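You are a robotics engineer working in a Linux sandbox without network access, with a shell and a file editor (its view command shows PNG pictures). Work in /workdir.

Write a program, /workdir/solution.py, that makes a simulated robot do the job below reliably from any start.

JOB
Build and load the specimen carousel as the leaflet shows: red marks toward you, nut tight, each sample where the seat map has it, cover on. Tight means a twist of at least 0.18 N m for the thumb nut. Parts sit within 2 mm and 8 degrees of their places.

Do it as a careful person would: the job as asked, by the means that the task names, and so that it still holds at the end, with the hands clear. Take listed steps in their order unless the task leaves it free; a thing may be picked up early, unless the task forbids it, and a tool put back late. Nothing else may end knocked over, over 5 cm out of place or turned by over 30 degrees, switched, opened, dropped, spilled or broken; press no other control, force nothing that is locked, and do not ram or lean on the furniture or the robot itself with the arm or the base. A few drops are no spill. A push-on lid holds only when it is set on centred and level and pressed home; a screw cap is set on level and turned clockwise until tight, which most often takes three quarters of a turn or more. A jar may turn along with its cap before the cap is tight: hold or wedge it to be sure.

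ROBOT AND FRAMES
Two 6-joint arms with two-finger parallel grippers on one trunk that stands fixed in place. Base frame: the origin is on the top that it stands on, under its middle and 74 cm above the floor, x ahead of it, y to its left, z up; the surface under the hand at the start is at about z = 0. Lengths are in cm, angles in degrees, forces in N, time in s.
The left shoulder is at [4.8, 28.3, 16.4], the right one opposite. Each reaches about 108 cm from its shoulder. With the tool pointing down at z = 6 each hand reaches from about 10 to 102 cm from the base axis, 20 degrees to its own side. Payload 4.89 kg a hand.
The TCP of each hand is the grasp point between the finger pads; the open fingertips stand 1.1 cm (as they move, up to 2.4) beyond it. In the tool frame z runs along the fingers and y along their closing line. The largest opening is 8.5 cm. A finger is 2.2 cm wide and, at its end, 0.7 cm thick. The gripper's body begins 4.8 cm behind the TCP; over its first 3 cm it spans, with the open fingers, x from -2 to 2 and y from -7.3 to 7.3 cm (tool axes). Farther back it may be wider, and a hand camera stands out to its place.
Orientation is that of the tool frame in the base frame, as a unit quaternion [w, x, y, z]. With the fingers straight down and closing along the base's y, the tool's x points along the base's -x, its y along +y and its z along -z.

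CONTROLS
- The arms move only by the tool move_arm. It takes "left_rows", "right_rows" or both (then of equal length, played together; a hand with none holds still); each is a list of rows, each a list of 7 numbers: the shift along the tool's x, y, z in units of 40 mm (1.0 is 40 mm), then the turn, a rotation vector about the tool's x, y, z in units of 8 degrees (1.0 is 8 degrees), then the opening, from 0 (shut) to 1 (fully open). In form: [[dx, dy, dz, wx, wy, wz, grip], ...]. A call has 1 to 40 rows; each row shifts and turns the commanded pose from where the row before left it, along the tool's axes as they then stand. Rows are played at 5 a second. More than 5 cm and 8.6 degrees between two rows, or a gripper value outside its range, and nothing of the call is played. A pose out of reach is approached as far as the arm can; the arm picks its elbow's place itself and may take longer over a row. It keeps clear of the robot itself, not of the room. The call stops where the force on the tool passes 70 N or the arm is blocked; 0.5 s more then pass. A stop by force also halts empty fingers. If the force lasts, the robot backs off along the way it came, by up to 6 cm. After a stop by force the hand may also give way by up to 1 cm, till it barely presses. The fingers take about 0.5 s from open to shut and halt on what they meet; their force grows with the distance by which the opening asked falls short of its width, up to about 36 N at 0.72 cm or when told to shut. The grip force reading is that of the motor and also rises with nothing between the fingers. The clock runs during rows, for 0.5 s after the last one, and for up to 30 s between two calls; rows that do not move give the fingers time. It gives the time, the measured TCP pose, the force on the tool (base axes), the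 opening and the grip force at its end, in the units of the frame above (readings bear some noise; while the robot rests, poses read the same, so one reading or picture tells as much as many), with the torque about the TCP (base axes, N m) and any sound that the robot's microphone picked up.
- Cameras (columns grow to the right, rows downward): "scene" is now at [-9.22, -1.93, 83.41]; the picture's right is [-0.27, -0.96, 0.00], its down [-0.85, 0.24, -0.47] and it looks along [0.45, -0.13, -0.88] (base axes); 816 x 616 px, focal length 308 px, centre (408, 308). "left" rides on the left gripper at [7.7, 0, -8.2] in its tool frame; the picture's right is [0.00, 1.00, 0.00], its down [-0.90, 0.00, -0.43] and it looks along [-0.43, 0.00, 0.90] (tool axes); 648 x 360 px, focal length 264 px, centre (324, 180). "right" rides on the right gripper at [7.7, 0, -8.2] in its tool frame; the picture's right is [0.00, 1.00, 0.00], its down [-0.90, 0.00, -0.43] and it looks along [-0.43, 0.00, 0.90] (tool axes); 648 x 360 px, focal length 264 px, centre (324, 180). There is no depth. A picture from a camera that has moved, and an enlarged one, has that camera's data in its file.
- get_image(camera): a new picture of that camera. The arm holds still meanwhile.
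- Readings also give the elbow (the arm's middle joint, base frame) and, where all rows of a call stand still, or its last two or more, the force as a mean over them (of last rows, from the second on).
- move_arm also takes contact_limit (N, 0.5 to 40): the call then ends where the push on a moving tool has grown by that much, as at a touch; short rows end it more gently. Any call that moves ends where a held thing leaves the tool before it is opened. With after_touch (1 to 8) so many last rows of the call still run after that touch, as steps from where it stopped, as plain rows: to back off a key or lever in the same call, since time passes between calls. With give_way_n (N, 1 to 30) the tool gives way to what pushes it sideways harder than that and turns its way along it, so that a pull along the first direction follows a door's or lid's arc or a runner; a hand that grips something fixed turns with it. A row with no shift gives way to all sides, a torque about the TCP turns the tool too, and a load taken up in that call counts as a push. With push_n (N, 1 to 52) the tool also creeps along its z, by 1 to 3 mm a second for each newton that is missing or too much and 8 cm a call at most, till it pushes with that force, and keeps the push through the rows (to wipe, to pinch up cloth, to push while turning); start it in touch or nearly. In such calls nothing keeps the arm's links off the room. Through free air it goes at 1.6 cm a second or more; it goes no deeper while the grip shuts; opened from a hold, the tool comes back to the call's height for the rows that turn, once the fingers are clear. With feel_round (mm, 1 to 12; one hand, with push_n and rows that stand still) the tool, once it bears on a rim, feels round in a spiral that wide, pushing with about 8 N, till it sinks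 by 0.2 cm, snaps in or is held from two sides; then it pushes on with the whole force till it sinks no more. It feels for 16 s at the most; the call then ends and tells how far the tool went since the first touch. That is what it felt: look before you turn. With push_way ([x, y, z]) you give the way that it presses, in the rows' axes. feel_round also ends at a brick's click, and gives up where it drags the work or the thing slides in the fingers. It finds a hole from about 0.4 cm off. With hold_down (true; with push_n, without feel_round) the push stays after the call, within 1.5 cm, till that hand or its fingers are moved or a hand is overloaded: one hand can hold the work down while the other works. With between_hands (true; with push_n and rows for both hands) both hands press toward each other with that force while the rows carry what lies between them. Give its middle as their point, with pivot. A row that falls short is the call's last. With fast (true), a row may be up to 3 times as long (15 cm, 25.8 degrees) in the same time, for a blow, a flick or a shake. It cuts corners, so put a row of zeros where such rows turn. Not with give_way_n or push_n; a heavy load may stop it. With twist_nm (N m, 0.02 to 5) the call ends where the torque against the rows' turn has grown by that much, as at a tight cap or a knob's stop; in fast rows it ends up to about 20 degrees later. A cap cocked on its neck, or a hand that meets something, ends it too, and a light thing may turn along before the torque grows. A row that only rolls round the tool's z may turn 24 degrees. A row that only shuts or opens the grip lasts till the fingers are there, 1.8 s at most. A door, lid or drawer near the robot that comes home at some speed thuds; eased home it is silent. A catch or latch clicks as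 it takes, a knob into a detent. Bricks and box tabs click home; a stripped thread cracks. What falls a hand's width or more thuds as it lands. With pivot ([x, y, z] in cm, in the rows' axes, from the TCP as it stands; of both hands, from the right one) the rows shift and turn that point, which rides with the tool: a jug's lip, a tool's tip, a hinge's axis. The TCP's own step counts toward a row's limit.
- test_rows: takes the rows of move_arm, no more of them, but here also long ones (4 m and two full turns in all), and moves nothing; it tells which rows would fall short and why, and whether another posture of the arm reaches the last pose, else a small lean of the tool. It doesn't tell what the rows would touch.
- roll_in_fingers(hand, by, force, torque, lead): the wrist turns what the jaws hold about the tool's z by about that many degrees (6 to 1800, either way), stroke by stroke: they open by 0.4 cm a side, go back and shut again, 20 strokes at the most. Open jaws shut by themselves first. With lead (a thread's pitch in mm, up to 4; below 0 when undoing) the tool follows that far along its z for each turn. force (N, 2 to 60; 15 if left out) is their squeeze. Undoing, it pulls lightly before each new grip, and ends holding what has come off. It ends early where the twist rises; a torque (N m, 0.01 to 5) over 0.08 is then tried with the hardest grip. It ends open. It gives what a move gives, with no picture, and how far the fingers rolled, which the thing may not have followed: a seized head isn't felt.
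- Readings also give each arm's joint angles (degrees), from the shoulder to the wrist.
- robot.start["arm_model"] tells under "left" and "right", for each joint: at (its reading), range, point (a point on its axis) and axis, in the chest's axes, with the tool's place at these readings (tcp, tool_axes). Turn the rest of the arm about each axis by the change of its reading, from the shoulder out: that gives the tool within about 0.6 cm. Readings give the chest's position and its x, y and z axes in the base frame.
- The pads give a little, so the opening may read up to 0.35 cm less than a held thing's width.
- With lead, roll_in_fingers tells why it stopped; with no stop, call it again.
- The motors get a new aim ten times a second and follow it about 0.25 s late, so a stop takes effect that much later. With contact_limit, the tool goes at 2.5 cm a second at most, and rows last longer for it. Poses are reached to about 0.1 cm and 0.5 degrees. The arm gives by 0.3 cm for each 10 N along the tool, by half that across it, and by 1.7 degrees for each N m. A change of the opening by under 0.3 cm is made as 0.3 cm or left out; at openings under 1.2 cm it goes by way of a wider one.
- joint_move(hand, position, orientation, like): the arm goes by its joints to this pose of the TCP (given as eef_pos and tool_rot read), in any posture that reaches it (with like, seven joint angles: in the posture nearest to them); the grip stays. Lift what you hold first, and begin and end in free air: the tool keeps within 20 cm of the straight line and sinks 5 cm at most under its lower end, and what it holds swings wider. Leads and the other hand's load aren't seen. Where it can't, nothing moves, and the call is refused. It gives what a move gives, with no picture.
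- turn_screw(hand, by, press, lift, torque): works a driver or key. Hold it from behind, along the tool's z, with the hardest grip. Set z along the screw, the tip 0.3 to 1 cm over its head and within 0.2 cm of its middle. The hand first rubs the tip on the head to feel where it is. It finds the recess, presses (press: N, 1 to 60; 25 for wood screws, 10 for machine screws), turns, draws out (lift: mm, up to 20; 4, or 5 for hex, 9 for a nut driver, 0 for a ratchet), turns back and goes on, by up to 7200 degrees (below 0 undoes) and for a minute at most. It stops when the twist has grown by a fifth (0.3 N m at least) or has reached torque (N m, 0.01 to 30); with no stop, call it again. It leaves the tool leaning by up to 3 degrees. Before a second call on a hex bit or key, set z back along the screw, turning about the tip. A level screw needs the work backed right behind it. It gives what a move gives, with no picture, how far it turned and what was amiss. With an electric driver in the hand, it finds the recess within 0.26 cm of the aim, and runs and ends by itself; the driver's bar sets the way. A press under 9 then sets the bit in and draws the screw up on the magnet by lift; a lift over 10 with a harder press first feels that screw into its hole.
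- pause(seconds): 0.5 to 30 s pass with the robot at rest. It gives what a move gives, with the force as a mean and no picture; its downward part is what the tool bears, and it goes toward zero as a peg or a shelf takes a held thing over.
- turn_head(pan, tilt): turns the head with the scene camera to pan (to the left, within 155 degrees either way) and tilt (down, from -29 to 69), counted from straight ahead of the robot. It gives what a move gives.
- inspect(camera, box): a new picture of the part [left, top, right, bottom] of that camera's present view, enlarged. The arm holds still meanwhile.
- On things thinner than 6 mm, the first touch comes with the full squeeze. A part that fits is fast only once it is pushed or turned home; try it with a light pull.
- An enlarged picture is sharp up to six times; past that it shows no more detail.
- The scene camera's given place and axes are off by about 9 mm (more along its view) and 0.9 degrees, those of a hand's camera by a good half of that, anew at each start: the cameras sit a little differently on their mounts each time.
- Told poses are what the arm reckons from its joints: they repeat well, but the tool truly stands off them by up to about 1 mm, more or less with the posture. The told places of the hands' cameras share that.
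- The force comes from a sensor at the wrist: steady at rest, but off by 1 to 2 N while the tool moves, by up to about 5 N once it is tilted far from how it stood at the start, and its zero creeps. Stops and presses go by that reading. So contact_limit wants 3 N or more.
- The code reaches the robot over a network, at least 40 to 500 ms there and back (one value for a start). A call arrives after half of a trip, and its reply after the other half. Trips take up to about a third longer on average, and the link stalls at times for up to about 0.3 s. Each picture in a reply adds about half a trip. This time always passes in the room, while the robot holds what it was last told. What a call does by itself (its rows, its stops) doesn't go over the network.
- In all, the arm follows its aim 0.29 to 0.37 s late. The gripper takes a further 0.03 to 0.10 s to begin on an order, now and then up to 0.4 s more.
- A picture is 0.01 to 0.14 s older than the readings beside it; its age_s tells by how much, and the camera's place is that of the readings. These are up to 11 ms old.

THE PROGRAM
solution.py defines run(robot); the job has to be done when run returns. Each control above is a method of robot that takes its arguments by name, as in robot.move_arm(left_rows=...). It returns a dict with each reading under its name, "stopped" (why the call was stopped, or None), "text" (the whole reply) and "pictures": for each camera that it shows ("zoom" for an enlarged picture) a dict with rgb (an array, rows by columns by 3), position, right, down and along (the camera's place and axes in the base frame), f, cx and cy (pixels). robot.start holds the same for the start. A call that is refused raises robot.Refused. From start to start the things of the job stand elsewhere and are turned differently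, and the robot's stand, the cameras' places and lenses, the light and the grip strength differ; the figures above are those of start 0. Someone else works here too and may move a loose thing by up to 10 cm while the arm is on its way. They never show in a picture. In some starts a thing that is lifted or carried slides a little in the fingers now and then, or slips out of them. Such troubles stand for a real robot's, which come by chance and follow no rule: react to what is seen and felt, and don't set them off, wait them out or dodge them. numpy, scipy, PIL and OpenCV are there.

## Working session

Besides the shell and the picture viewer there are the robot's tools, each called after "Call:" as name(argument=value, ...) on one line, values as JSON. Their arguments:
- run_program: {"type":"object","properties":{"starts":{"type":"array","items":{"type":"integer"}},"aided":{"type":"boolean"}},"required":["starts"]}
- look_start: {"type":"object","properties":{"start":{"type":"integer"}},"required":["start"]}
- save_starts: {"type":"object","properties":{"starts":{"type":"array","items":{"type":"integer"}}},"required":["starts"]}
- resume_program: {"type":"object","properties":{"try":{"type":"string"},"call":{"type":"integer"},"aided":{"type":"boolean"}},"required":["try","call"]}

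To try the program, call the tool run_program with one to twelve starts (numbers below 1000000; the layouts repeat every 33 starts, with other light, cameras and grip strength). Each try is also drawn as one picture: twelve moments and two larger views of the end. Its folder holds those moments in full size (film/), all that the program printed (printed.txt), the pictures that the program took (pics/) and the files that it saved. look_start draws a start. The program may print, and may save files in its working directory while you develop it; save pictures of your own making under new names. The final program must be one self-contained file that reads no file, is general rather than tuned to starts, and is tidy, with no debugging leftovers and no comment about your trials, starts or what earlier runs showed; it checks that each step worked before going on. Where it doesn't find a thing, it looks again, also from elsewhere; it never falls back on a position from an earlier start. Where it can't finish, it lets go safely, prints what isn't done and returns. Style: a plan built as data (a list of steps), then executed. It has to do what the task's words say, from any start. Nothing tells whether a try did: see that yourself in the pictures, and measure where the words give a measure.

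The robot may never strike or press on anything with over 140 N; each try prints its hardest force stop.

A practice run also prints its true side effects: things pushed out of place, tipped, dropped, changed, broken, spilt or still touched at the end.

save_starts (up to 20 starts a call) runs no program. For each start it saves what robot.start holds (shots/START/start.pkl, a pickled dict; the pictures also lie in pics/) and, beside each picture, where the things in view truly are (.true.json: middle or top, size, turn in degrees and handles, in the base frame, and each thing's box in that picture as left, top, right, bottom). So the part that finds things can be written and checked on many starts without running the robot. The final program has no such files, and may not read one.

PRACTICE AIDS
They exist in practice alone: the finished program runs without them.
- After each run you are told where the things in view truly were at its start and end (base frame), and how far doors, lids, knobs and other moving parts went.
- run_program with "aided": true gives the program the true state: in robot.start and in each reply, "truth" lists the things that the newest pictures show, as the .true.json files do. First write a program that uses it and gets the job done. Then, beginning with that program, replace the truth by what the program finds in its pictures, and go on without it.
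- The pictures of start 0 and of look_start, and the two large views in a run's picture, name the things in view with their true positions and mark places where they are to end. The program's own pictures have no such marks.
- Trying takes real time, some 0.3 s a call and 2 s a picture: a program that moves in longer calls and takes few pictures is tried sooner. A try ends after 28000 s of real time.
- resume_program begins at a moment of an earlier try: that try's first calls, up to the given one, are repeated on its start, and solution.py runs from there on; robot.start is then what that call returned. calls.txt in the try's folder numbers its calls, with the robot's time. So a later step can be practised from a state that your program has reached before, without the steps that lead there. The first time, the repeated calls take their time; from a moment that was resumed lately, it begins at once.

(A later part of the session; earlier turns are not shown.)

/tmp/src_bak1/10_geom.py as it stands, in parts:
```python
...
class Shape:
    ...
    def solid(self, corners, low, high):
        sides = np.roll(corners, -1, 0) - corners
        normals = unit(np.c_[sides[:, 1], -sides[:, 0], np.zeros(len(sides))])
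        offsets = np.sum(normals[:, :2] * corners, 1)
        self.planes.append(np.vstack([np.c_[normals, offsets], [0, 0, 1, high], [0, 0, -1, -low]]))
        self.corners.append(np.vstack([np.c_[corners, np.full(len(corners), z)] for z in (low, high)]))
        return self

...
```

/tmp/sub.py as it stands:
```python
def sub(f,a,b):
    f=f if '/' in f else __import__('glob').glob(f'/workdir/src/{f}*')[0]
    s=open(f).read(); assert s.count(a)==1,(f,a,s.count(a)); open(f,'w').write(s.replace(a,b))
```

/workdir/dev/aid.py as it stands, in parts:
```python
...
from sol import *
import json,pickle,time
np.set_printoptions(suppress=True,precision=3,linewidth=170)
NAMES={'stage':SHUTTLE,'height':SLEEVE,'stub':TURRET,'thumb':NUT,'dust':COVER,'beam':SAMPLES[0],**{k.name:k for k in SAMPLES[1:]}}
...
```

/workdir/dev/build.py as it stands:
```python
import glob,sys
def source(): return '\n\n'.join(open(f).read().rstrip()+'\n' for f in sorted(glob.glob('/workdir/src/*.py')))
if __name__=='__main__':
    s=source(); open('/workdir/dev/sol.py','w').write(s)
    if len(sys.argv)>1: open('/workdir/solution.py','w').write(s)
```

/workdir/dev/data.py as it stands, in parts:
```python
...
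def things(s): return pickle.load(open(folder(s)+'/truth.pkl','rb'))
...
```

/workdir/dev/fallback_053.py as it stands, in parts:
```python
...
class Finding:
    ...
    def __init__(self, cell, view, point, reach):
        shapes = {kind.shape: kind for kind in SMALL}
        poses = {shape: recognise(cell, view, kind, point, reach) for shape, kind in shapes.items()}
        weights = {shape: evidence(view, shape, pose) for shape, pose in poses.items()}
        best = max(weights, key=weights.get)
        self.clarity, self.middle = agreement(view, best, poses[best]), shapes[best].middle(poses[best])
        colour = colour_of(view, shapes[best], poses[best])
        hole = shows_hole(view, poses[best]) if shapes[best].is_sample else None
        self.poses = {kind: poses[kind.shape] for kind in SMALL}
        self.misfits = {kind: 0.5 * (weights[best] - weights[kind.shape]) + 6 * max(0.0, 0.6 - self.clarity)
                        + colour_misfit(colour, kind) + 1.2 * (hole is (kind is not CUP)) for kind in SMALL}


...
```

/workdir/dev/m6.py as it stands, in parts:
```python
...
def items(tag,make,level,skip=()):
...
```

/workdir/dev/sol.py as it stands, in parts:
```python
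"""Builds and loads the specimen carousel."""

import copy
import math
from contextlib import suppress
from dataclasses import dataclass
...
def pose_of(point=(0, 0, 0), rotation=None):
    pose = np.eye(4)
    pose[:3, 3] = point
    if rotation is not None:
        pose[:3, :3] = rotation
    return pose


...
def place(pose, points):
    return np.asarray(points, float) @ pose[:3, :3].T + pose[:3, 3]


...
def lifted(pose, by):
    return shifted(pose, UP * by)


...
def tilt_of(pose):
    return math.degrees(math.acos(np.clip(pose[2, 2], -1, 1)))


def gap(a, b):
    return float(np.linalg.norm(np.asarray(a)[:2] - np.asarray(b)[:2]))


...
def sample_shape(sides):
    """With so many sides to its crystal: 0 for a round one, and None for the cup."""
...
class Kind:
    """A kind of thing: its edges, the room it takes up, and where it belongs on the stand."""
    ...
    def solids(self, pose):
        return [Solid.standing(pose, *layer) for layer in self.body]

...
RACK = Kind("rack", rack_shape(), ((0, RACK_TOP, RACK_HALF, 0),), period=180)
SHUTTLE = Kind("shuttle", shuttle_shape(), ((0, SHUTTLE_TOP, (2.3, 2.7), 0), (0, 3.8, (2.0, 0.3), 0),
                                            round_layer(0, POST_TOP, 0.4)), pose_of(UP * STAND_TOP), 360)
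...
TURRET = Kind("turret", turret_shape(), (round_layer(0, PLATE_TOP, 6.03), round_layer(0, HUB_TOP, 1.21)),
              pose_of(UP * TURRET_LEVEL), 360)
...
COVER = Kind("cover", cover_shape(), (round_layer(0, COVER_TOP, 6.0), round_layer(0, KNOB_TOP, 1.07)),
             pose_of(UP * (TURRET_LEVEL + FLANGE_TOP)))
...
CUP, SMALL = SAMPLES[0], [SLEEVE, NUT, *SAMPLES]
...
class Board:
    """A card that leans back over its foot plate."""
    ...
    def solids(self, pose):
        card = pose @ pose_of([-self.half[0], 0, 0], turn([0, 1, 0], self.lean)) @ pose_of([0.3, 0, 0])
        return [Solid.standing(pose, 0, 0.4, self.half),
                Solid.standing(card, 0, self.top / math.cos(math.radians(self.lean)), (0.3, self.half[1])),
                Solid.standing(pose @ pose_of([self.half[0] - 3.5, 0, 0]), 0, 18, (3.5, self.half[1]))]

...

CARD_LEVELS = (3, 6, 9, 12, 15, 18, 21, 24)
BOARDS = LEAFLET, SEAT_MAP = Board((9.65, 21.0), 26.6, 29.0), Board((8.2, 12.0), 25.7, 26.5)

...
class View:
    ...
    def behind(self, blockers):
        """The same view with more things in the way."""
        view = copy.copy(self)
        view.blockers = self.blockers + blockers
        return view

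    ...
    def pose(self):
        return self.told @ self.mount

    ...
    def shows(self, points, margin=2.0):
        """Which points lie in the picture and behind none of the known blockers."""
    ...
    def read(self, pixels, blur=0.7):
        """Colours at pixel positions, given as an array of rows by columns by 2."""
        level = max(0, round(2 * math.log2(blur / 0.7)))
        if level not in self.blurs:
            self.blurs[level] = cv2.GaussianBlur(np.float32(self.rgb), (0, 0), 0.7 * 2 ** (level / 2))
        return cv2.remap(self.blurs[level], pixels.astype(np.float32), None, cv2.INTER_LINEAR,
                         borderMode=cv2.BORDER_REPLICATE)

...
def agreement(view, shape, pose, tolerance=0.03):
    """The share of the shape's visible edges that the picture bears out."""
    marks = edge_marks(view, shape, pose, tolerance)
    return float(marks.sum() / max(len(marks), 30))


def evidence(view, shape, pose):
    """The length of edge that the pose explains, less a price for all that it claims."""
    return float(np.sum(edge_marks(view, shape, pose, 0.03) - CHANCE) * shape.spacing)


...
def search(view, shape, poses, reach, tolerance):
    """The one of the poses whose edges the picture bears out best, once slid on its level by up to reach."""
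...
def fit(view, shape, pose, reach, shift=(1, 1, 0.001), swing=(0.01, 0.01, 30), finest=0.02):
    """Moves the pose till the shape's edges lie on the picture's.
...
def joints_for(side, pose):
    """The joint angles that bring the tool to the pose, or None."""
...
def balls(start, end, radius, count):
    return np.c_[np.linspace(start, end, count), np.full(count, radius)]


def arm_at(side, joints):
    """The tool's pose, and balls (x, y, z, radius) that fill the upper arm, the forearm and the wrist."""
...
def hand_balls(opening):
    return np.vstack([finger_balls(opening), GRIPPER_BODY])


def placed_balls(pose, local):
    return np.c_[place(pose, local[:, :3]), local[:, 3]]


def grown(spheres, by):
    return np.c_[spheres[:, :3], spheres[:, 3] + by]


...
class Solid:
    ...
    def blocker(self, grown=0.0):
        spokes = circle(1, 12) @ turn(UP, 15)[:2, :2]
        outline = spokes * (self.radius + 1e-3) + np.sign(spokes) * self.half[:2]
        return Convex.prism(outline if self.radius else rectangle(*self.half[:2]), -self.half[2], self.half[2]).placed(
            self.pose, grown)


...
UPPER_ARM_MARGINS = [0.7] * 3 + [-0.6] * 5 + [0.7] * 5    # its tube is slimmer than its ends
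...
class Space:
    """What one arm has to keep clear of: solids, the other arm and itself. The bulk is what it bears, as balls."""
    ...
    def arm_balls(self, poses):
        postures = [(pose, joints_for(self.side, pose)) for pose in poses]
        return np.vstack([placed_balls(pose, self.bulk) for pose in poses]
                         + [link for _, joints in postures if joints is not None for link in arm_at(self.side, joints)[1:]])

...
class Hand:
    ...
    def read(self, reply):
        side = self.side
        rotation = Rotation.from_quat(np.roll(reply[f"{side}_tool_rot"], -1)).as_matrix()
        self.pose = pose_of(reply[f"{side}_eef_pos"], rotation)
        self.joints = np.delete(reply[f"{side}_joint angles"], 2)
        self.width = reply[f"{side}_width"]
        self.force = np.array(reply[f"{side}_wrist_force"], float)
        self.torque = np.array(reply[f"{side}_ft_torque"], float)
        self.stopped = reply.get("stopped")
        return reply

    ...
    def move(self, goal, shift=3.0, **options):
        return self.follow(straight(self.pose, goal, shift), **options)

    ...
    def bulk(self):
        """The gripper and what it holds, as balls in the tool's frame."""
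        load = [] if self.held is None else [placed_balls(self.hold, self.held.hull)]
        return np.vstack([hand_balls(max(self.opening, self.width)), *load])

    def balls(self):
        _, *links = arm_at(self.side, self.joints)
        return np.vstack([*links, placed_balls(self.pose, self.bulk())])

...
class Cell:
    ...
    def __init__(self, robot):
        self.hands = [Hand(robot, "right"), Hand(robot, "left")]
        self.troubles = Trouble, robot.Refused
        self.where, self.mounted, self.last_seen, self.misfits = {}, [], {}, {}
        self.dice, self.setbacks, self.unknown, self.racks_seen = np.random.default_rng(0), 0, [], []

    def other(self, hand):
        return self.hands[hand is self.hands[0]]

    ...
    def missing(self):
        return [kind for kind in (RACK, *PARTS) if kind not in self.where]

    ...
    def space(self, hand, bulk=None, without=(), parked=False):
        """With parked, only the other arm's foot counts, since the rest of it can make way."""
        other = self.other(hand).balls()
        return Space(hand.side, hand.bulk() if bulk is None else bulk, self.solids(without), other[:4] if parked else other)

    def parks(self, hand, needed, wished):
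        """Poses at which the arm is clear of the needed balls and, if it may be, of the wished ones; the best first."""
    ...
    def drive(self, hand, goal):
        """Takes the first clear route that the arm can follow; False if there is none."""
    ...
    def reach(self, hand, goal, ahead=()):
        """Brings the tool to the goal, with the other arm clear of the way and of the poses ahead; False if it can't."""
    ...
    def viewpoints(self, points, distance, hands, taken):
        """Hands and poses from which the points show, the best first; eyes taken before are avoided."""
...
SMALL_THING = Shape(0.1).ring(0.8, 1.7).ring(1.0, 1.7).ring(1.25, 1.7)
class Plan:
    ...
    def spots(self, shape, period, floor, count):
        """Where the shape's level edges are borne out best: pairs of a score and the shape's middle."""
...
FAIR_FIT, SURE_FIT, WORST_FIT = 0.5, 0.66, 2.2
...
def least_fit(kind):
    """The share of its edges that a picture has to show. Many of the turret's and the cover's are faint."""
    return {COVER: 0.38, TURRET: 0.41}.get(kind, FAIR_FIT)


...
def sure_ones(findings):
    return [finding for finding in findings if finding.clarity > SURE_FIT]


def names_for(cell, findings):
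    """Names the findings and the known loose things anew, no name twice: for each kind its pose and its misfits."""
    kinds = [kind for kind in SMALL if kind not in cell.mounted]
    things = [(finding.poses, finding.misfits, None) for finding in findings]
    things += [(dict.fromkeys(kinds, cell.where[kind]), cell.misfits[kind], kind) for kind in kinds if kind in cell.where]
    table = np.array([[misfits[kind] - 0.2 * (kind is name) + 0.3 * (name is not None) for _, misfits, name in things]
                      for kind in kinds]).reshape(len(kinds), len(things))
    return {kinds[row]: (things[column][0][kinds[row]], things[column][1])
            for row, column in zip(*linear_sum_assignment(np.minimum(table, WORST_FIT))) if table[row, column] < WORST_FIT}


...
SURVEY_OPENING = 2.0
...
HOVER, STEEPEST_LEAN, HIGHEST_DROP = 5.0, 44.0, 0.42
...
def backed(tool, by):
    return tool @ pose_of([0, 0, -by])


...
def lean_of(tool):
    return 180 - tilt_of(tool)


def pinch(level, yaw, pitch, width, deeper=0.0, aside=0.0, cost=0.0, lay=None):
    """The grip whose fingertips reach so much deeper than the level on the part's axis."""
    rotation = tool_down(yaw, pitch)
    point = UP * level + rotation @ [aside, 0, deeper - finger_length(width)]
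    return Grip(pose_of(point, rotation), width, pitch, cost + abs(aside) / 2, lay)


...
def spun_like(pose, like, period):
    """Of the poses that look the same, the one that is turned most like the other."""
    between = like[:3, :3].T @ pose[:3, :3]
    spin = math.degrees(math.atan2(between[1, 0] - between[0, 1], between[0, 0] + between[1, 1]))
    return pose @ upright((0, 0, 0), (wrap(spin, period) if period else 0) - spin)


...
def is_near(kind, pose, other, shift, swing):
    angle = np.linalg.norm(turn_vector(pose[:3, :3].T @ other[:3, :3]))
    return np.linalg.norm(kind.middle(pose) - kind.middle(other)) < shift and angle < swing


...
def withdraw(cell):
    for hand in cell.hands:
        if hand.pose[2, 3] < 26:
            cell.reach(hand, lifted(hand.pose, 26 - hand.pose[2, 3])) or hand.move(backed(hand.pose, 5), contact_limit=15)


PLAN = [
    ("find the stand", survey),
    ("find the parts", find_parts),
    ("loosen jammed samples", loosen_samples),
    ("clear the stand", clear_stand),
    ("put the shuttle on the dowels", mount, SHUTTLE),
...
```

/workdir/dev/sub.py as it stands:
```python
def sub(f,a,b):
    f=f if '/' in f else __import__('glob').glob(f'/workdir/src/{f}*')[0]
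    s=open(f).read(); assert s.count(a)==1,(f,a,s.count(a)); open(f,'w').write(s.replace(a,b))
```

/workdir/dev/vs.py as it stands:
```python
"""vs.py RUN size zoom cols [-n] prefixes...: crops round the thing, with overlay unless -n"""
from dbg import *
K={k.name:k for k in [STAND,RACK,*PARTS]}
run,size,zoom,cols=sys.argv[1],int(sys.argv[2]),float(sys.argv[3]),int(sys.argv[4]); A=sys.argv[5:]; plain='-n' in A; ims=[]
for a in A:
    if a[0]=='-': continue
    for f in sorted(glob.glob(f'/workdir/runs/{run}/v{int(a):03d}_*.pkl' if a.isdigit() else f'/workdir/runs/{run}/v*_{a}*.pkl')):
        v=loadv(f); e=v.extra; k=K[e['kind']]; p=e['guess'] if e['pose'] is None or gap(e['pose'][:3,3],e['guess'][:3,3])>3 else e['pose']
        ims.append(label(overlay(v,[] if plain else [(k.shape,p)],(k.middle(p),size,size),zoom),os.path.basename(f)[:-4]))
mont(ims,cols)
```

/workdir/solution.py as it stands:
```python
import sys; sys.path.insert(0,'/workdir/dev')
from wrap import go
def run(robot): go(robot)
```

```bash
cd /workdir/dev; python3 odd.py 058 | cut -c1-135
```

```text
== 058_start68
[198] lower 0.49 xy [0.02 0.03] F [0.2 0. 1.1]
[201] PRESS 15 {'feel_round': 3} [-0.06 -0.03 -0.54] [0. 0.4 0.8]
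[229] STOP right stopped in row 6 (right hand): the held thing left the tool; the commanded pose is now the measured one w 0.0
[229] ## Setback: the fluorite slipped out of the fingers
[233] found [('fluorite', [22.9, -1.0, 0.9], 42)]
[275] lower 0.37 xy [ 0.03 -0.03] F [ 0. -0.1 0.7]
[317] examine v052_eshuttle GONE 
[317] ## Setback: the shuttle isn't where it was
[326] found [('shuttle', [41.6, -8.4, 2.8], 0)]
[619] lower 0.24 xy [ 0. -0.01] F [ 0.8 0. -0.3]
[717] measure v085_mmalachite d [ 0.03 -0.03 0.15] r [-0. 0.8 0.4] ag 0.76
[792] lower 0.41 xy [ 0.02 -0.04] F [ 1. -0.1 -0.6]
[883] measure v114_mmalachite d [0.01 0.01 0.15] r [ 0.1 0.8 -0.3] ag 0.75
== 058_start69
[179] measure v030_malumina d [0. 0.06 0.17] r [ 0.3 -0.1 0. ] ag 0.81
[259] examine v039_esleeve GONE garn:3.6 mala:3.6
[259] ## Setback: the sleeve isn't where it was
[265] found [('sleeve', [91.1, 21.3, 0.6], 0)]
== 058_start70
[184] examine v027_eshuttle GONE 
[184] ## Setback: the shuttle isn't where it was
[194] found [('shuttle', [9.3, 5.5, 2.8], 0)]
[524] measure v051_mrack NONE
[524] ## Setback: the rack doesn't show where it should
[542] found [('rack', [26.6, 26.8, 0.9], 0)]
[601] lower 0.53 xy [0.03 0.03] F [-0.2 0.5 -1.2]
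[762] lower 0.39 xy [ 0.07 -0.04] F [0.1 0.6 0.3]
[913] measure v100_mrhodonite d [ 0.03 -0.17 0.21] r [-0.1 1.1 0.1] ag 0.77
[913] measure v102_mcarnelian d [ 0.15 0.06 -0.08] r [-0.2 -0.3 -1.9] ag 0.77
== 058_start71
[486] examine v044_egarnet GONE mala:4.0 rhod:4.0
[486] ## Setback: the garnet isn't where it was
[492] found [('garnet', [7.0, 25.3, 1.0], 105)]
[782] measure v091_mgraphite d [-0.08 -0.17 0.06] r [ 1.8 1. -0. ] ag 0.83
[782] measure v092_mrhodonite d [ 0.03 -0.15 0.06] r [-0.2 0.5 -2.4] ag 0.84
== 058_start72
[132] found [('beam current cup', [27.2, 8.7, 1.0], 102)]
[173] examine v035_esleeve GONE mala:4.1 rhod:4.1
[173] ## Setback: the sleeve isn't where it was
[178] found [('sleeve', [34.9, -18.6, 0.6], 0)]
[478] STOP right stopped in row 18 (right hand): the held thing left the tool; the commanded pose is now the measured one w 0.0
[478] ## Setback: the beam current cup slipped out of the fingers
[482] found [('beam current cup', [41.9, -25.1, 1.0], 180)]
[867] measure v099_mmalachite d [-0.02 -0.01 -0.21] r [ 0.2 2.3 -2. ] ag 0.77
[874] examine v106_ecover d [-0.05 -0.07 0. ] r [0. 0. 0.] ag 0.42 tilt 0 
== 058_start73
[137] found [('rhodonite', [34.2, 28.8, 1.1], 112)]
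[201] examine v026_eshuttle GONE 
[201] ## Setback: the shuttle isn't where it was
[212] found [('shuttle', [9.3, -0.6, 2.8], 0)]
[319] STOP left stopped in row 5 (left hand): the held thing left the tool; the commanded pose is now the measured one w 0.0
[319] ## Setback: the turret slipped out of the fingers
[324] found [('turret', [20.5, -21.2, 1.1], 0)]
[605] STOP left stopped in row 5 (left hand): the held thing left the tool; the commanded pose is now the measured one w 0.0
[605] ## Setback: the garnet slipped out of the fingers
[610] found [('garnet', [39.2, -4.9, 1.0], 105)]
[682] lower 0.21 xy [ 0.09 -0.01] F [-0.3 0.3 1.1]
[921] measure v083_mrack d [-0.04 0.35 -0. ] r [-0. 0. 0.6] ag 0.82
[1076] hold v098_hfluorite d [0. 0.03 0.09] r [ -0.4 1.8 -13.9] ag 0.82 w 1.89
== 058_start74
[247] STOP left stopped in row 4 (left hand): the held thing left the tool; the commanded pose is now the measured one w 0.0
[247] ## Setback: the turret slipped out of the fingers
[251] found [('turret', [32.8, -39.5, 1.1], 0)]
[269] hold v043_hturret d [-0.03 -0.01 0.12] r [0. 0.2 0.8] ag 0.48 w 2.38
[278] lower 0.72 xy [ 0.01 -0.05] F [-1.1 -0.3 -2.6]
[599] hold v063_hmalachite d [-0. 0.06 0.33] r [-1.9 0.7 -0. ] ag 0.83 w 1.83
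[775] hold v087_hcarnelian d [-0.67 -0.2 0.95] r [ 26.8 -25.4 6.7] ag 0.60 w 1.21
[782] lower 0.77 xy [-0.01 0.01] F [0.2 0.6 0.9]
[787] measure v089_mcarnelian d [-0. 0.02 0.08] r [0.3 0. 7.7] ag 0.91
[792] measure v091_mcarnelian d [-0.02 0.04 0.04] r [-0. -0.1 7.3] ag 0.88
[816] lower 0.43 xy [-0.01 0.01] F [0.6 0.9 0.7]
[848] lower 0.51 xy [-0.02 0.09] F [0.4 1.3 1.5]
[854] PRESS 15 {'feel_round': 3} [ 0.12 0.22 -0.65] [1.1 0.9 4.5]
[857] measure v099_mfluorite d [ 0.16 0.24 -0.02] r [-1.7 0.2 1.9] ag 0.79
[862] measure v100_mturret d [0.02 0.04 0.07] r [-0. 0. -3.5] ag 0.62
[862] measure v101_mfluorite d [ 0. -0.01 0. ] r [ 0.6 -0.9 6.8] ag 0.74
[865] measure v103_mbeamcurrent d [0.05 0.27 0.05] r [ 0.3 0.4 -0. ] ag 0.72
[865] measure v104_mgarnet d [-0.12 0.23 0.02] r [-0. -0.6 -3.6] ag 0.85
[865] measure v105_malumina d [-0.28 0.08 0.03] r [0.5 0.6 0. ] ag 0.74
[865] measure v106_mmalachite d [-0.27 -0.07 -0.07] r [ 0.5 0.3 -4.2] ag 0.84
[865] measure v107_msulphur d [-0.2 -0.19 -0.04] r [-0.2 -0.2 -3.1] ag 0.81
... 27
== 058_start75
[107] found [('beam current cup', [22.9, 4.6, 1.0], 180)]
[186] measure v031_mazurite d [0.09 0.21 0.04] r [ 0. 0.3 -1.1] ag 0.92
[615] lower 0.45 xy [-0.01 0.05] F [-0.1 -0.4 -0.2]
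[728] lower 0.41 xy [-0.04 -0.01] F [ 0.1 -0.6 -0.1]
[759] lower 0.44 xy [0.01 0.02] F [-0.3 -1.2 -0.2]
```

```bash
cd /workdir/dev; export OMP_NUM_THREADS=1; awk -F'[][]' '$2>=756' ../runs/058_start74/log.txt | cut -c1-140 | sed 's/  */ /g'; grep -B6 -A6 "rack doesn't show" ../runs/058_start70/log.txt | cut -c1-150; python3 vs.py 058_start74 200 0.6 4 86 87 89 98 99 101; ls /tmp/m0.png
```

```text
[758] examine v086_ecarnelian d [ 0.06 -0.12 -0. ] r [ 0. 0. -0.6] ag 0.86 tilt 0 carn:0.7 rhod:3.5
[775] hold v087_hcarnelian tool-frame d [-0.67 -0.2 0.95] r [ 26.8 -25.4 6.7] ag 0.60 w 1.21
[775] measure v088_mrack d [-0.03 -0. -0.05] r [ 0. -0. -0.] ag 0.79
[782] lower 0.77 xy [-0.01 0.01] F [0.2 0.6 0.9]
[784] PRESS 15 {} [ 0.02 -0.02 -0.57] [-0.4 0.5 4.2]
[787] measure v089_mcarnelian d [-0. 0.02 0.08] r [0.3 0. 7.7] ag 0.91
[792] measure v090_mrack d [-0.05 -0.05 -0. ] r [-0. -0. -0.] ag 0.85
[792] measure v091_mcarnelian d [-0.02 0.04 0.04] r [-0. -0.1 7.3] ag 0.88
[792] MOVE carnelian right [24.2 7.9 1.9] tilt 0 pitch 0 cost 0.5 -> turret
[796] examine v092_ecarnelian d [-0.08 -0.02 0.04] r [0. 0. 0.6] ag 0.81 tilt 0 carn:0.2 rhod:3.3
[810] hold v093_hcarnelian tool-frame d [-0.12 -0.01 0.08] r [ 1. -0.2 -3.9] ag 0.86 w 1.83
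[810] measure v094_mturret d [0.05 0.01 0.02] r [-0. -0. -2.1] ag 0.53
[816] lower 0.43 xy [-0.01 0.01] F [0.6 0.9 0.7]
[817] PRESS 15 {} [ 0.01 0.05 -0.51] [-1.5 -0.4 11.6]
[822] measure v095_mcarnelian d [0.02 0.01 0.03] r [-0.6 0.4 -0.1] ag 0.85
[822] ## Done: put the carnelian in seat 9
[822] MOVE fluorite right [38.9 -8.9 1. ] tilt 0 pitch 0 cost 0.0 -> turret
[828] examine v096_efluorite d [-0.14 0.01 -0. ] r [ 0. -0. -0.2] ag 0.86 tilt 0 fluo:0.4 alum:5.2
[842] hold v097_hfluorite tool-frame d [-0. 0.14 0. ] r [-2.5 2.1 -0.2] ag 0.81 w 1.87
[842] measure v098_mturret d [-0.01 0.02 0.05] r [-0. -0. 1.1] ag 0.62
[848] lower 0.51 xy [-0.02 0.09] F [0.4 1.3 1.5]
[849] PRESS 15 {} [0.02 0. 0. ] [-2.6 0.7 16.6]
[854] STOP right stopped in row 2 (right hand): it sank and bears again, or is held from two sides; the commanded pose is now the measured o
[854] PRESS 15 {'feel_round': 3} [ 0.12 0.22 -0.65] [1.1 0.9 4.5]
[857] measure v099_mfluorite d [ 0.16 0.24 -0.02] r [-1.7 0.2 1.9] ag 0.79
[862] measure v100_mturret d [0.02 0.04 0.07] r [-0. 0. -3.5] ag 0.62
[862] measure v101_mfluorite d [ 0. -0.01 0. ] r [ 0.6 -0.9 6.8] ag 0.74
[862] ## Done: put the fluorite in seat 10
[865] measure v102_mturret d [-0. 0.02 0.05] r [0. 0. 0.3] ag 0.50
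[865] measure v103_mbeamcurrent d [0.05 0.27 0.05] r [ 0.3 0.4 -0. ] ag 0.72
[865] measure v104_mgarnet d [-0.12 0.23 0.02] r [-0. -0.6 -3.6] ag 0.85
[865] measure v105_malumina d [-0.28 0.08 0.03] r [0.5 0.6 0. ] ag 0.74
[865] measure v106_mmalachite d [-0.27 -0.07 -0.07] r [ 0.5 0.3 -4.2] ag 0.84
[865] measure v107_msulphur d [-0.2 -0.19 -0.04] r [-0.2 -0.2 -3.1] ag 0.81
[865] measure v108_mgraphite d [-0.03 -0.21 -0.04] r [-0.1 -0.2 -0. ] ag 0.76
[865] measure v109_mrhodonite d [ 0.14 -0.19 0.04] r [ 0.4 0.6 -3. ] ag 0.73
[865] measure v110_mazurite d [ 0.2 -0.06 0.02] r [ 0.8 0.1 -1.6] ag 0.81
[865] measure v111_mcarnelian d [0.22 0.12 0.01] r [ 0.2 0.4 -2.8] ag 0.83
[865] measure v112_mfluorite d [0.19 0.2 0.07] r [ 0.5 -0.4 -3.6] ag 0.82
[865] ## Done: check the seats
[865] MOVE cover right [40. 6. 2.7] tilt 0 pitch 0 cost 0.0 -> turret
[873] examine v113_ecover d [-0.17 -0. 0. ] r [0. 0. 0.] ag 0.57 tilt 0 
[884] hold v114_hcover tool-frame d [ 0.01 0.03 -0.04] r [ 0.2 0.1 -0. ] ag 0.60 w 2.18
[884] measure v115_mturret d [0.01 0.02 0.02] r [ 0. 0. -3.3] ag 0.65
[892] lower 0.03 xy [-0.04 -0.03] F [0. 1.5 1.6]
[895] measure v116_mcover d [-0.04 0. 0.03] r [ 0.2 -0. 0. ] ag 0.63
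[895] ## Done: put the cover on
[898] ## Done: take the hands clear
[500] measure v048_mbeamcurrent d [0.05 0.03 0.01] r [ 0.9 -1.5  0. ] ag 0.77
[500] ## Done: put the beam current cup in seat 1
[500] MOVE garnet left [16.  34.2  1. ] tilt 0 pitch -41 cost 2.9 -> rack
[508] examine v049_egarnet d [-0.06  0.02  0.  ] r [0.  0.  0.3] ag 0.92 tilt 0 garn:0.1 alum:3.9
[524] hold v050_hgarnet tool-frame d [-0.08  0.04 -0.  ] r [-0.6 -0.6  1.5] ag 0.90 w 1.88
[524] measure v051_mrack NONE
[524] ## Setback: the rack doesn't show where it should
[534] lower -0.08 xy [-0.04 -0.02] F [-0.6  0.8  0.5]
[537] explore ['rack'] [26.4 26.8  0.9]
[542] found [('rack', [26.6, 26.8, 0.9], 0)]
[542] MOVE garnet left [12.5 -8.   0.8] tilt 42 pitch -41 cost 2.9 -> rack
[550] examine v053_egarnet d [-0.06  0.    0.08] r [-0.5  3.   0.9] ag 0.89 tilt 41 garn:0.5 alum:4.3
[566] hold v054_hgarnet tool-frame d [-0.05 -0.03  0.04] r [-0.6  0.4  1.1] ag 0.92 w 1.88
/tmp/m0.png
```

```bash
cd /workdir/dev; python3 build.py; cat > lint.py <<'E'
import ast,re,collections
s=open('/workdir/dev/sol.py').read(); t=ast.parse(s)
names=collections.Counter(re.findall(r'[A-Za-z_]\w*',s))
defs=set()
for n in ast.walk(t):
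    if isinstance(n,(ast.FunctionDef,ast.ClassDef)): defs.add(n.name)
    if isinstance(n,(ast.Import,ast.ImportFrom)): defs|={(a.asname or a.name).split('.')[0] for a in n.names}
    if isinstance(n,ast.Attribute) and isinstance(n.ctx,ast.Store): defs.add(n.attr)
for n in t.body:
    if isinstance(n,ast.Assign): defs|={x.id for x in ast.walk(n) if isinstance(x,ast.Name) and isinstance(x.ctx,ast.Store)}
print('unused',[d for d in defs if names[d]<2])
loads={n.attr for n in ast.walk(t) if isinstance(n,ast.Attribute) and isinstance(n.ctx,ast.Load)}
print('attr never read',{n.attr for n in ast.walk(t) if isinstance(n,ast.Attribute) and isinstance(n.ctx,ast.Store)}-loads)
for f in ast.walk(t):
    if isinstance(f,ast.FunctionDef):
        L={n.id for n in ast.walk(f) if isinstance(n,ast.Name) and isinstance(n.ctx,ast.Load)}
        S={n.id for n in ast.walk(f) if isinstance(n,ast.Name) and isinstance(n.ctx,ast.Store)}|{a.arg for a in f.args.args}
        if S-L-{'_','self','cls'}: print(f.name,S-L-{'_','self','cls'})
import builtins
allst={n.id for n in ast.walk(t) if isinstance(n,ast.Name) and isinstance(n.ctx,ast.Store)}|defs|{a.arg for n in ast.walk(t) if isinstance(n,ast.arguments) for a in n.args+[x for x in (n.vararg,n.kwarg) if x]}|{n.name for n in ast.walk(t) if isinstance(n,ast.ExceptHandler)}
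print('undefined',{n.id for n in ast.walk(t) if isinstance(n,ast.Name)}-allst-set(dir(builtins)))
L=s.splitlines(); print(len(L),'lines; longest',max(map(len,L)),'; >120:',sum(len(l)>120 for l in L))
for i,l in enumerate(L,1):
    if len(l)>120: print(i,len(l),l.strip()[:150])
print([l.strip() for l in L if re.search(r'\b(start \d|layout|run \d|trial|debug|TODO|open\()',l)])
E
python3 lint.py
```

```text
unused ['LEAFLET', 'SEAT_MAP', 'run']
attr never read {'torque'}
match_pattern {'score'}
undefined set()
2380 lines; longest 134 ; >120: 24
358 121 return Kind(name, sample_shape(sides), body, pose_of(spot), 360 / sides if sides else 0.0, colour, (0, 41, 106, 180))
431 121 return np.array(foot + [[z * slope - depth, side * (width - inset), z] for z in CARD_LEVELS for side in (-1, 1)])
536 122 """For each edge point: its normal in the picture, the way to the nearest clear edge, and that edge's strength."""
668 123 """The camera's mount and the stand's pose that agree with all sights: pairs of a view and the stand as it shows it."""
896 124 + [link for _, joints in postures if joints is not None for link in arm_at(self.side, joints)[1:]])
906 124 spheres.append(np.vstack([hand, grown(upper[8:], UPPER_ARM_MARGINS), grown(np.vstack([fore, wrist]), 0.7)]))
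1115 124 return Space(hand.side, hand.bulk() if bulk is None else bulk, self.solids(without), other[:4] if parked else other)
1138 121 """Brings the tool to the goal, with the other arm clear of the way and of the poses ahead; False if it can't."""
1146 121 return (any(self.drive(other, park) and self.drive(hand, goal) for park in self.parks(other, needed, wished)[:5])
1183 129 return next((hand for hand, pose in self.viewpoints(points, distance, hands, taken)[:6] if self.reach(hand, pose)), None)
1386 134 if kind in cell.last_seen and kind in (SHUTTLE, TURRET, COVER) and agreement(view, kind.shape, poses[0]) < least_fit(kind) + 0.25:
1425 127 weights, shares = ({shape: rate(view, shape, pose) for shape, pose in poses.items()} for rate in (evidence, agreement))
1443 122 things += [(dict.fromkeys(kinds, cell.where[kind]), cell.misfits[kind], kind) for kind in kinds if kind in cell.where]
1447 123 for row, column in zip(*linear_sum_assignment(np.minimum(table, WORST_FIT))) if table[row, column] < WORST_FIT}
1460 123 """Notes the thing if the view shows it there. The cover and the turret look alike from afar: the better fit stands."""
1496 122 spots += [spot for spot in plan.spots(SMALL_THING, 0, cell.where[kind][2, 3] + 3.5 * (kind is not TURRET), 14)
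1504 123 if finding.clarity > FAIR_FIT and view.shows(finding.middle)[0] and cdist([finding.middle], known).min() > 1.4:
1530 124 if not set(cell.missing()) - set(SMALL) and not set(SMALL) - {*cell.mounted, *names_for(cell, sure_ones(findings))}:
1534 132 view = view.behind([solid.blocker(0.3) for kind in set(cell.mounted) & {TURRET} for solid in kind.solids(cell.where[kind])])
1683 128 return [pinch(fit.level, yaw, sign * (tilt - lean), fit.width, 0.2, aside, abs(lean - 33) / 30, sign * (tilt - lean - rest))
1895 128 space = Space(helper.side, hand_balls(SURVEY_OPENING), cell.solids([RACK]), cell.space(hand, hand_balls(3)).arm_balls(busy))
2114 123 if drop > HIGHEST_DROP + 0.1 or room < 0 or lean_of(tool) > (STEEPEST_LEAN + 8 if spot.onto is RACK else fit.lean):
2154 128 sits = np.linalg.norm(miss) < play and tilt_of(pose) < 5 and is_near(kind, spun_like(pose, seat, kind.period), seat, 1, 7.5)
2330 122 cell.reach(hand, lifted(hand.pose, 26 - hand.pose[2, 3])) or hand.move(backed(hand.pose, 5), contact_limit=15)
[]
```

```bash
cd /workdir/dev; cp sol.py /tmp/sol_before_tidy.py; python3 - <<'E'
from sub import sub
sub('00','"""Builds and loads the specimen carousel."""','''"""Builds and loads the specimen carousel.

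The parts are found by fitting their known edges to the hand cameras' pictures. Each one is looked at again before it
is gripped, in the fingers, and in its place. The steps are listed in PLAN, at the end of the file.
"""''')
sub('20','''    return Kind(name, sample_shape(sides), body, pose_of(spot), 360 / sides if sides else 0.0, colour, (0, 41, 106, 180))''',
'''    period = 360 / sides if sides else 0.0
    return Kind(name, sample_shape(sides), body, pose_of(spot), period, colour, tilts=(0, 41, 106, 180))''')
sub('20','''        return np.array(foot + [[z * slope - depth, side * (width - inset), z] for z in CARD_LEVELS for side in (-1, 1)])''',
'''        sides = [[z * slope - depth, side * (width - inset), z] for z in range(3, 25, 3) for side in (-1, 1)]
        return np.array(foot + sides)''')
sub('20','''CARD_LEVELS = (3, 6, 9, 12, 15, 18, 21, 24)
BOARDS = LEAFLET, SEAT_MAP = Board((9.65, 21.0), 26.6, 29.0), Board((8.2, 12.0), 25.7, 26.5)''',
'''BOARDS = Board((9.65, 21.0), 26.6, 29.0), Board((8.2, 12.0), 25.7, 26.5)    # the leaflet and the seat map''')
sub('30',"For each edge point: its normal in the picture, the way to the nearest clear edge, and that edge's strength.","For each edge point: its normal in the picture, the way to the nearest clear edge, and its strength.")
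sub('30',"The camera's mount and the stand's pose that agree with all sights: pairs of a view and the stand as it shows it.","The camera's mount and the stand's pose that agree with all sights: pairs of a view and the stand in it.")
sub('45','''        return np.vstack([placed_balls(pose, self.bulk) for pose in poses]
                         + [link for _, joints in postures if joints is not None for link in arm_at(self.side, joints)[1:]])''',
'''        links = [link for joints in postures if joints is not None for link in arm_at(self.side, joints)[1:]]
        return np.vstack([placed_balls(pose, self.bulk) for pose in poses] + links)''')
sub('45',"postures = [(pose, joints_for(self.side, pose)) for pose in poses]","postures = [joints_for(self.side, pose) for pose in poses]")
sub('45','''                spheres.append(np.vstack([hand, grown(upper[8:], UPPER_ARM_MARGINS), grown(np.vstack([fore, wrist]), 0.7)]))''',
'''                spheres.append(np.vstack([hand, grown(upper[8:], UPPER_ARM_MARGINS), grown(fore, 0.7), grown(wrist, 0.7)]))''')
sub('45','''                spheres.append(np.vstack([hand, grown(upper[8:], UPPER_ARM_MARGINS), grown(fore, 0.7), grown(wrist, 0.7)]))''',
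'''                links = grown(upper[8:], UPPER_ARM_MARGINS), grown(fore, 0.7), grown(wrist, 0.7)
                spheres.append(np.vstack([hand, *links]))''')
sub('50','''        self.torque = np.array(reply[f"{side}_ft_torque"], float)
''','')
sub('55','''        other = self.other(hand).balls()
        return Space(hand.side, hand.bulk() if bulk is None else bulk, self.solids(without), other[:4] if parked else other)''',
'''        other = self.other(hand).balls()[:4 if parked else None]
        return Space(hand.side, hand.bulk() if bulk is None else bulk, self.solids(without), other)''')
sub('55',"Brings the tool to the goal, with the other arm clear of the way and of the poses ahead; False if it can't.","Brings the tool to the goal, with the other arm clear of its way and the poses ahead; False if it can't.")
sub('55','''        return (any(self.drive(other, park) and self.drive(hand, goal) for park in self.parks(other, needed, wished)[:5])
''','''        parks = self.parks(other, needed, wished)[:5]
        return (any(self.drive(other, park) and self.drive(hand, goal) for park in parks)
''')
sub('55','''        return next((hand for hand, pose in self.viewpoints(points, distance, hands, taken)[:6] if self.reach(hand, pose)), None)''',
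'''        options = self.viewpoints(points, distance, hands, taken)[:6]
        return next((hand for hand, pose in options if self.reach(hand, pose)), None)''')
sub('55','self.troubles = Trouble, robot.Refused','self.troubles = Trouble, robot.Refused, ValueError, cv2.error    # the last two: a fit that breaks down')
sub('70','''    if kind in cell.last_seen and kind in (SHUTTLE, TURRET, COVER) and agreement(view, kind.shape, poses[0]) < least_fit(kind) + 0.25:
''','''    may_have_fallen = kind in cell.last_seen and kind in (SHUTTLE, TURRET, COVER)
    if may_have_fallen and agreement(view, kind.shape, poses[0]) < least_fit(kind) + 0.25:
''')
sub('70','''        weights, shares = ({shape: rate(view, shape, pose) for shape, pose in poses.items()} for rate in (evidence, agreement))
''','''        weights = {shape: evidence(view, shape, pose) for shape, pose in poses.items()}
        shares = {shape: agreement(view, shape, pose) for shape, pose in poses.items()}
''')
sub('70','''    things += [(dict.fromkeys(kinds, cell.where[kind]), cell.misfits[kind], kind) for kind in kinds if kind in cell.where]
''','''    things += [(dict.fromkeys(kinds, cell.where[kind]), cell.misfits[kind], kind)
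               for kind in kinds if kind in cell.where]
''')
sub('70','''    return {kinds[row]: (things[column][0][kinds[row]], things[column][1])
            for row, column in zip(*linear_sum_assignment(np.minimum(table, WORST_FIT))) if table[row, column] < WORST_FIT}''',
'''    pairs = zip(*linear_sum_assignment(np.minimum(table, WORST_FIT)))
    return {kinds[row]: (things[column][0][kinds[row]], things[column][1])
            for row, column in pairs if table[row, column] < WORST_FIT}''')
sub('70',"Notes the thing if the view shows it there. The cover and the turret look alike from afar: the better fit stands.","Notes the thing if the view shows it there. The cover and the turret look alike: the better fit stands.")
sub('70','''            spots += [spot for spot in plan.spots(SMALL_THING, 0, cell.where[kind][2, 3] + 3.5 * (kind is not TURRET), 14)
                      if gap(spot[1], cell.where[kind][:3, 3]) < 6]''',
'''            foot = cell.where[kind][:3, 3]
            on_top = plan.spots(SMALL_THING, 0, foot[2] + 3.5 * (kind is not TURRET), 14)
            spots += [spot for spot in on_top if gap(spot[1], foot) < 6]''')
sub('70','''            if finding.clarity > FAIR_FIT and view.shows(finding.middle)[0] and cdist([finding.middle], known).min() > 1.4:
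''','''            is_new = cdist([finding.middle], known).min() > 1.4
            if is_new and finding.clarity > FAIR_FIT and view.shows(finding.middle)[0]:
''')
sub('70','''        if not set(cell.missing()) - set(SMALL) and not set(SMALL) - {*cell.mounted, *names_for(cell, sure_ones(findings))}:
''','''        named = {*cell.mounted, *names_for(cell, sure_ones(findings))}
        if set(cell.missing()) <= set(SMALL) <= named:
''')
sub('70','''        view = view.behind([solid.blocker(0.3) for kind in set(cell.mounted) & {TURRET} for solid in kind.solids(cell.where[kind])])
''','''        if TURRET in cell.mounted:
            view = view.behind([solid.blocker(0.3) for solid in TURRET.solids(cell.where[TURRET])])
''')
sub('80','''    return [pinch(fit.level, yaw, sign * (tilt - lean), fit.width, 0.2, aside, abs(lean - 33) / 30, sign * (tilt - lean - rest))
''','''    return [pinch(fit.level, yaw, sign * (tilt - lean), fit.width, 0.2, aside,
                  cost=abs(lean - 33) / 30, lay=sign * (tilt - lean - rest))
''')
sub('80','''    space = Space(helper.side, hand_balls(SURVEY_OPENING), cell.solids([RACK]), cell.space(hand, hand_balls(3)).arm_balls(busy))
''','''    working_arm = cell.space(hand, hand_balls(3)).arm_balls(busy)
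    space = Space(helper.side, hand_balls(SURVEY_OPENING), cell.solids([RACK]), working_arm)
''')
sub('85','''        if drop > HIGHEST_DROP + 0.1 or room < 0 or lean_of(tool) > (STEEPEST_LEAN + 8 if spot.onto is RACK else fit.lean):
''','''        most_lean = STEEPEST_LEAN + 8 if spot.onto is RACK else fit.lean
        if drop > HIGHEST_DROP + 0.1 or room < 0 or lean_of(tool) > most_lean:
''')
sub('85','''    sits = np.linalg.norm(miss) < play and tilt_of(pose) < 5 and is_near(kind, spun_like(pose, seat, kind.period), seat, 1, 7.5)
''','''    sits = (np.linalg.norm(miss) < play and tilt_of(pose) < 5
            and is_near(kind, spun_like(pose, seat, kind.period), seat, 1, 7.5))
''')
sub('90','''        if hand.pose[2, 3] < 26:
            cell.reach(hand, lifted(hand.pose, 26 - hand.pose[2, 3])) or hand.move(backed(hand.pose, 5), contact_limit=15)''',
'''        rise = 26 - hand.pose[2, 3]
        if rise > 0 and not cell.reach(hand, lifted(hand.pose, rise)):
            hand.move(backed(hand.pose, 5), contact_limit=15)''')
sub('/workdir/dev/aid.py',"import json,pickle,time","import json,pickle,time\nLEAFLET,SEAT_MAP=BOARDS")
E
python3 build.py; python3 lint.py; grep -n "torque" sol.py | head
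```

```text
unused ['run']
attr never read set()
match_pattern {'score'}
undefined set()
2400 lines; longest 120 ; >120: 0
[]
2153:        hand.read(hand.robot.roll_in_fingers(hand=hand.side, by=720, force=20, torque=NUT_TORQUE, lead=NUT_PITCH))
2157:        if "torque asked" in (hand.stopped or ""):
```

```bash
cd /workdir; python3 dev/build.py x; python3 -c "import solution; print(len(solution.PLAN))"; rm -rf __pycache__; cp solution.py dev/cand_059.py
```

```text
21
```

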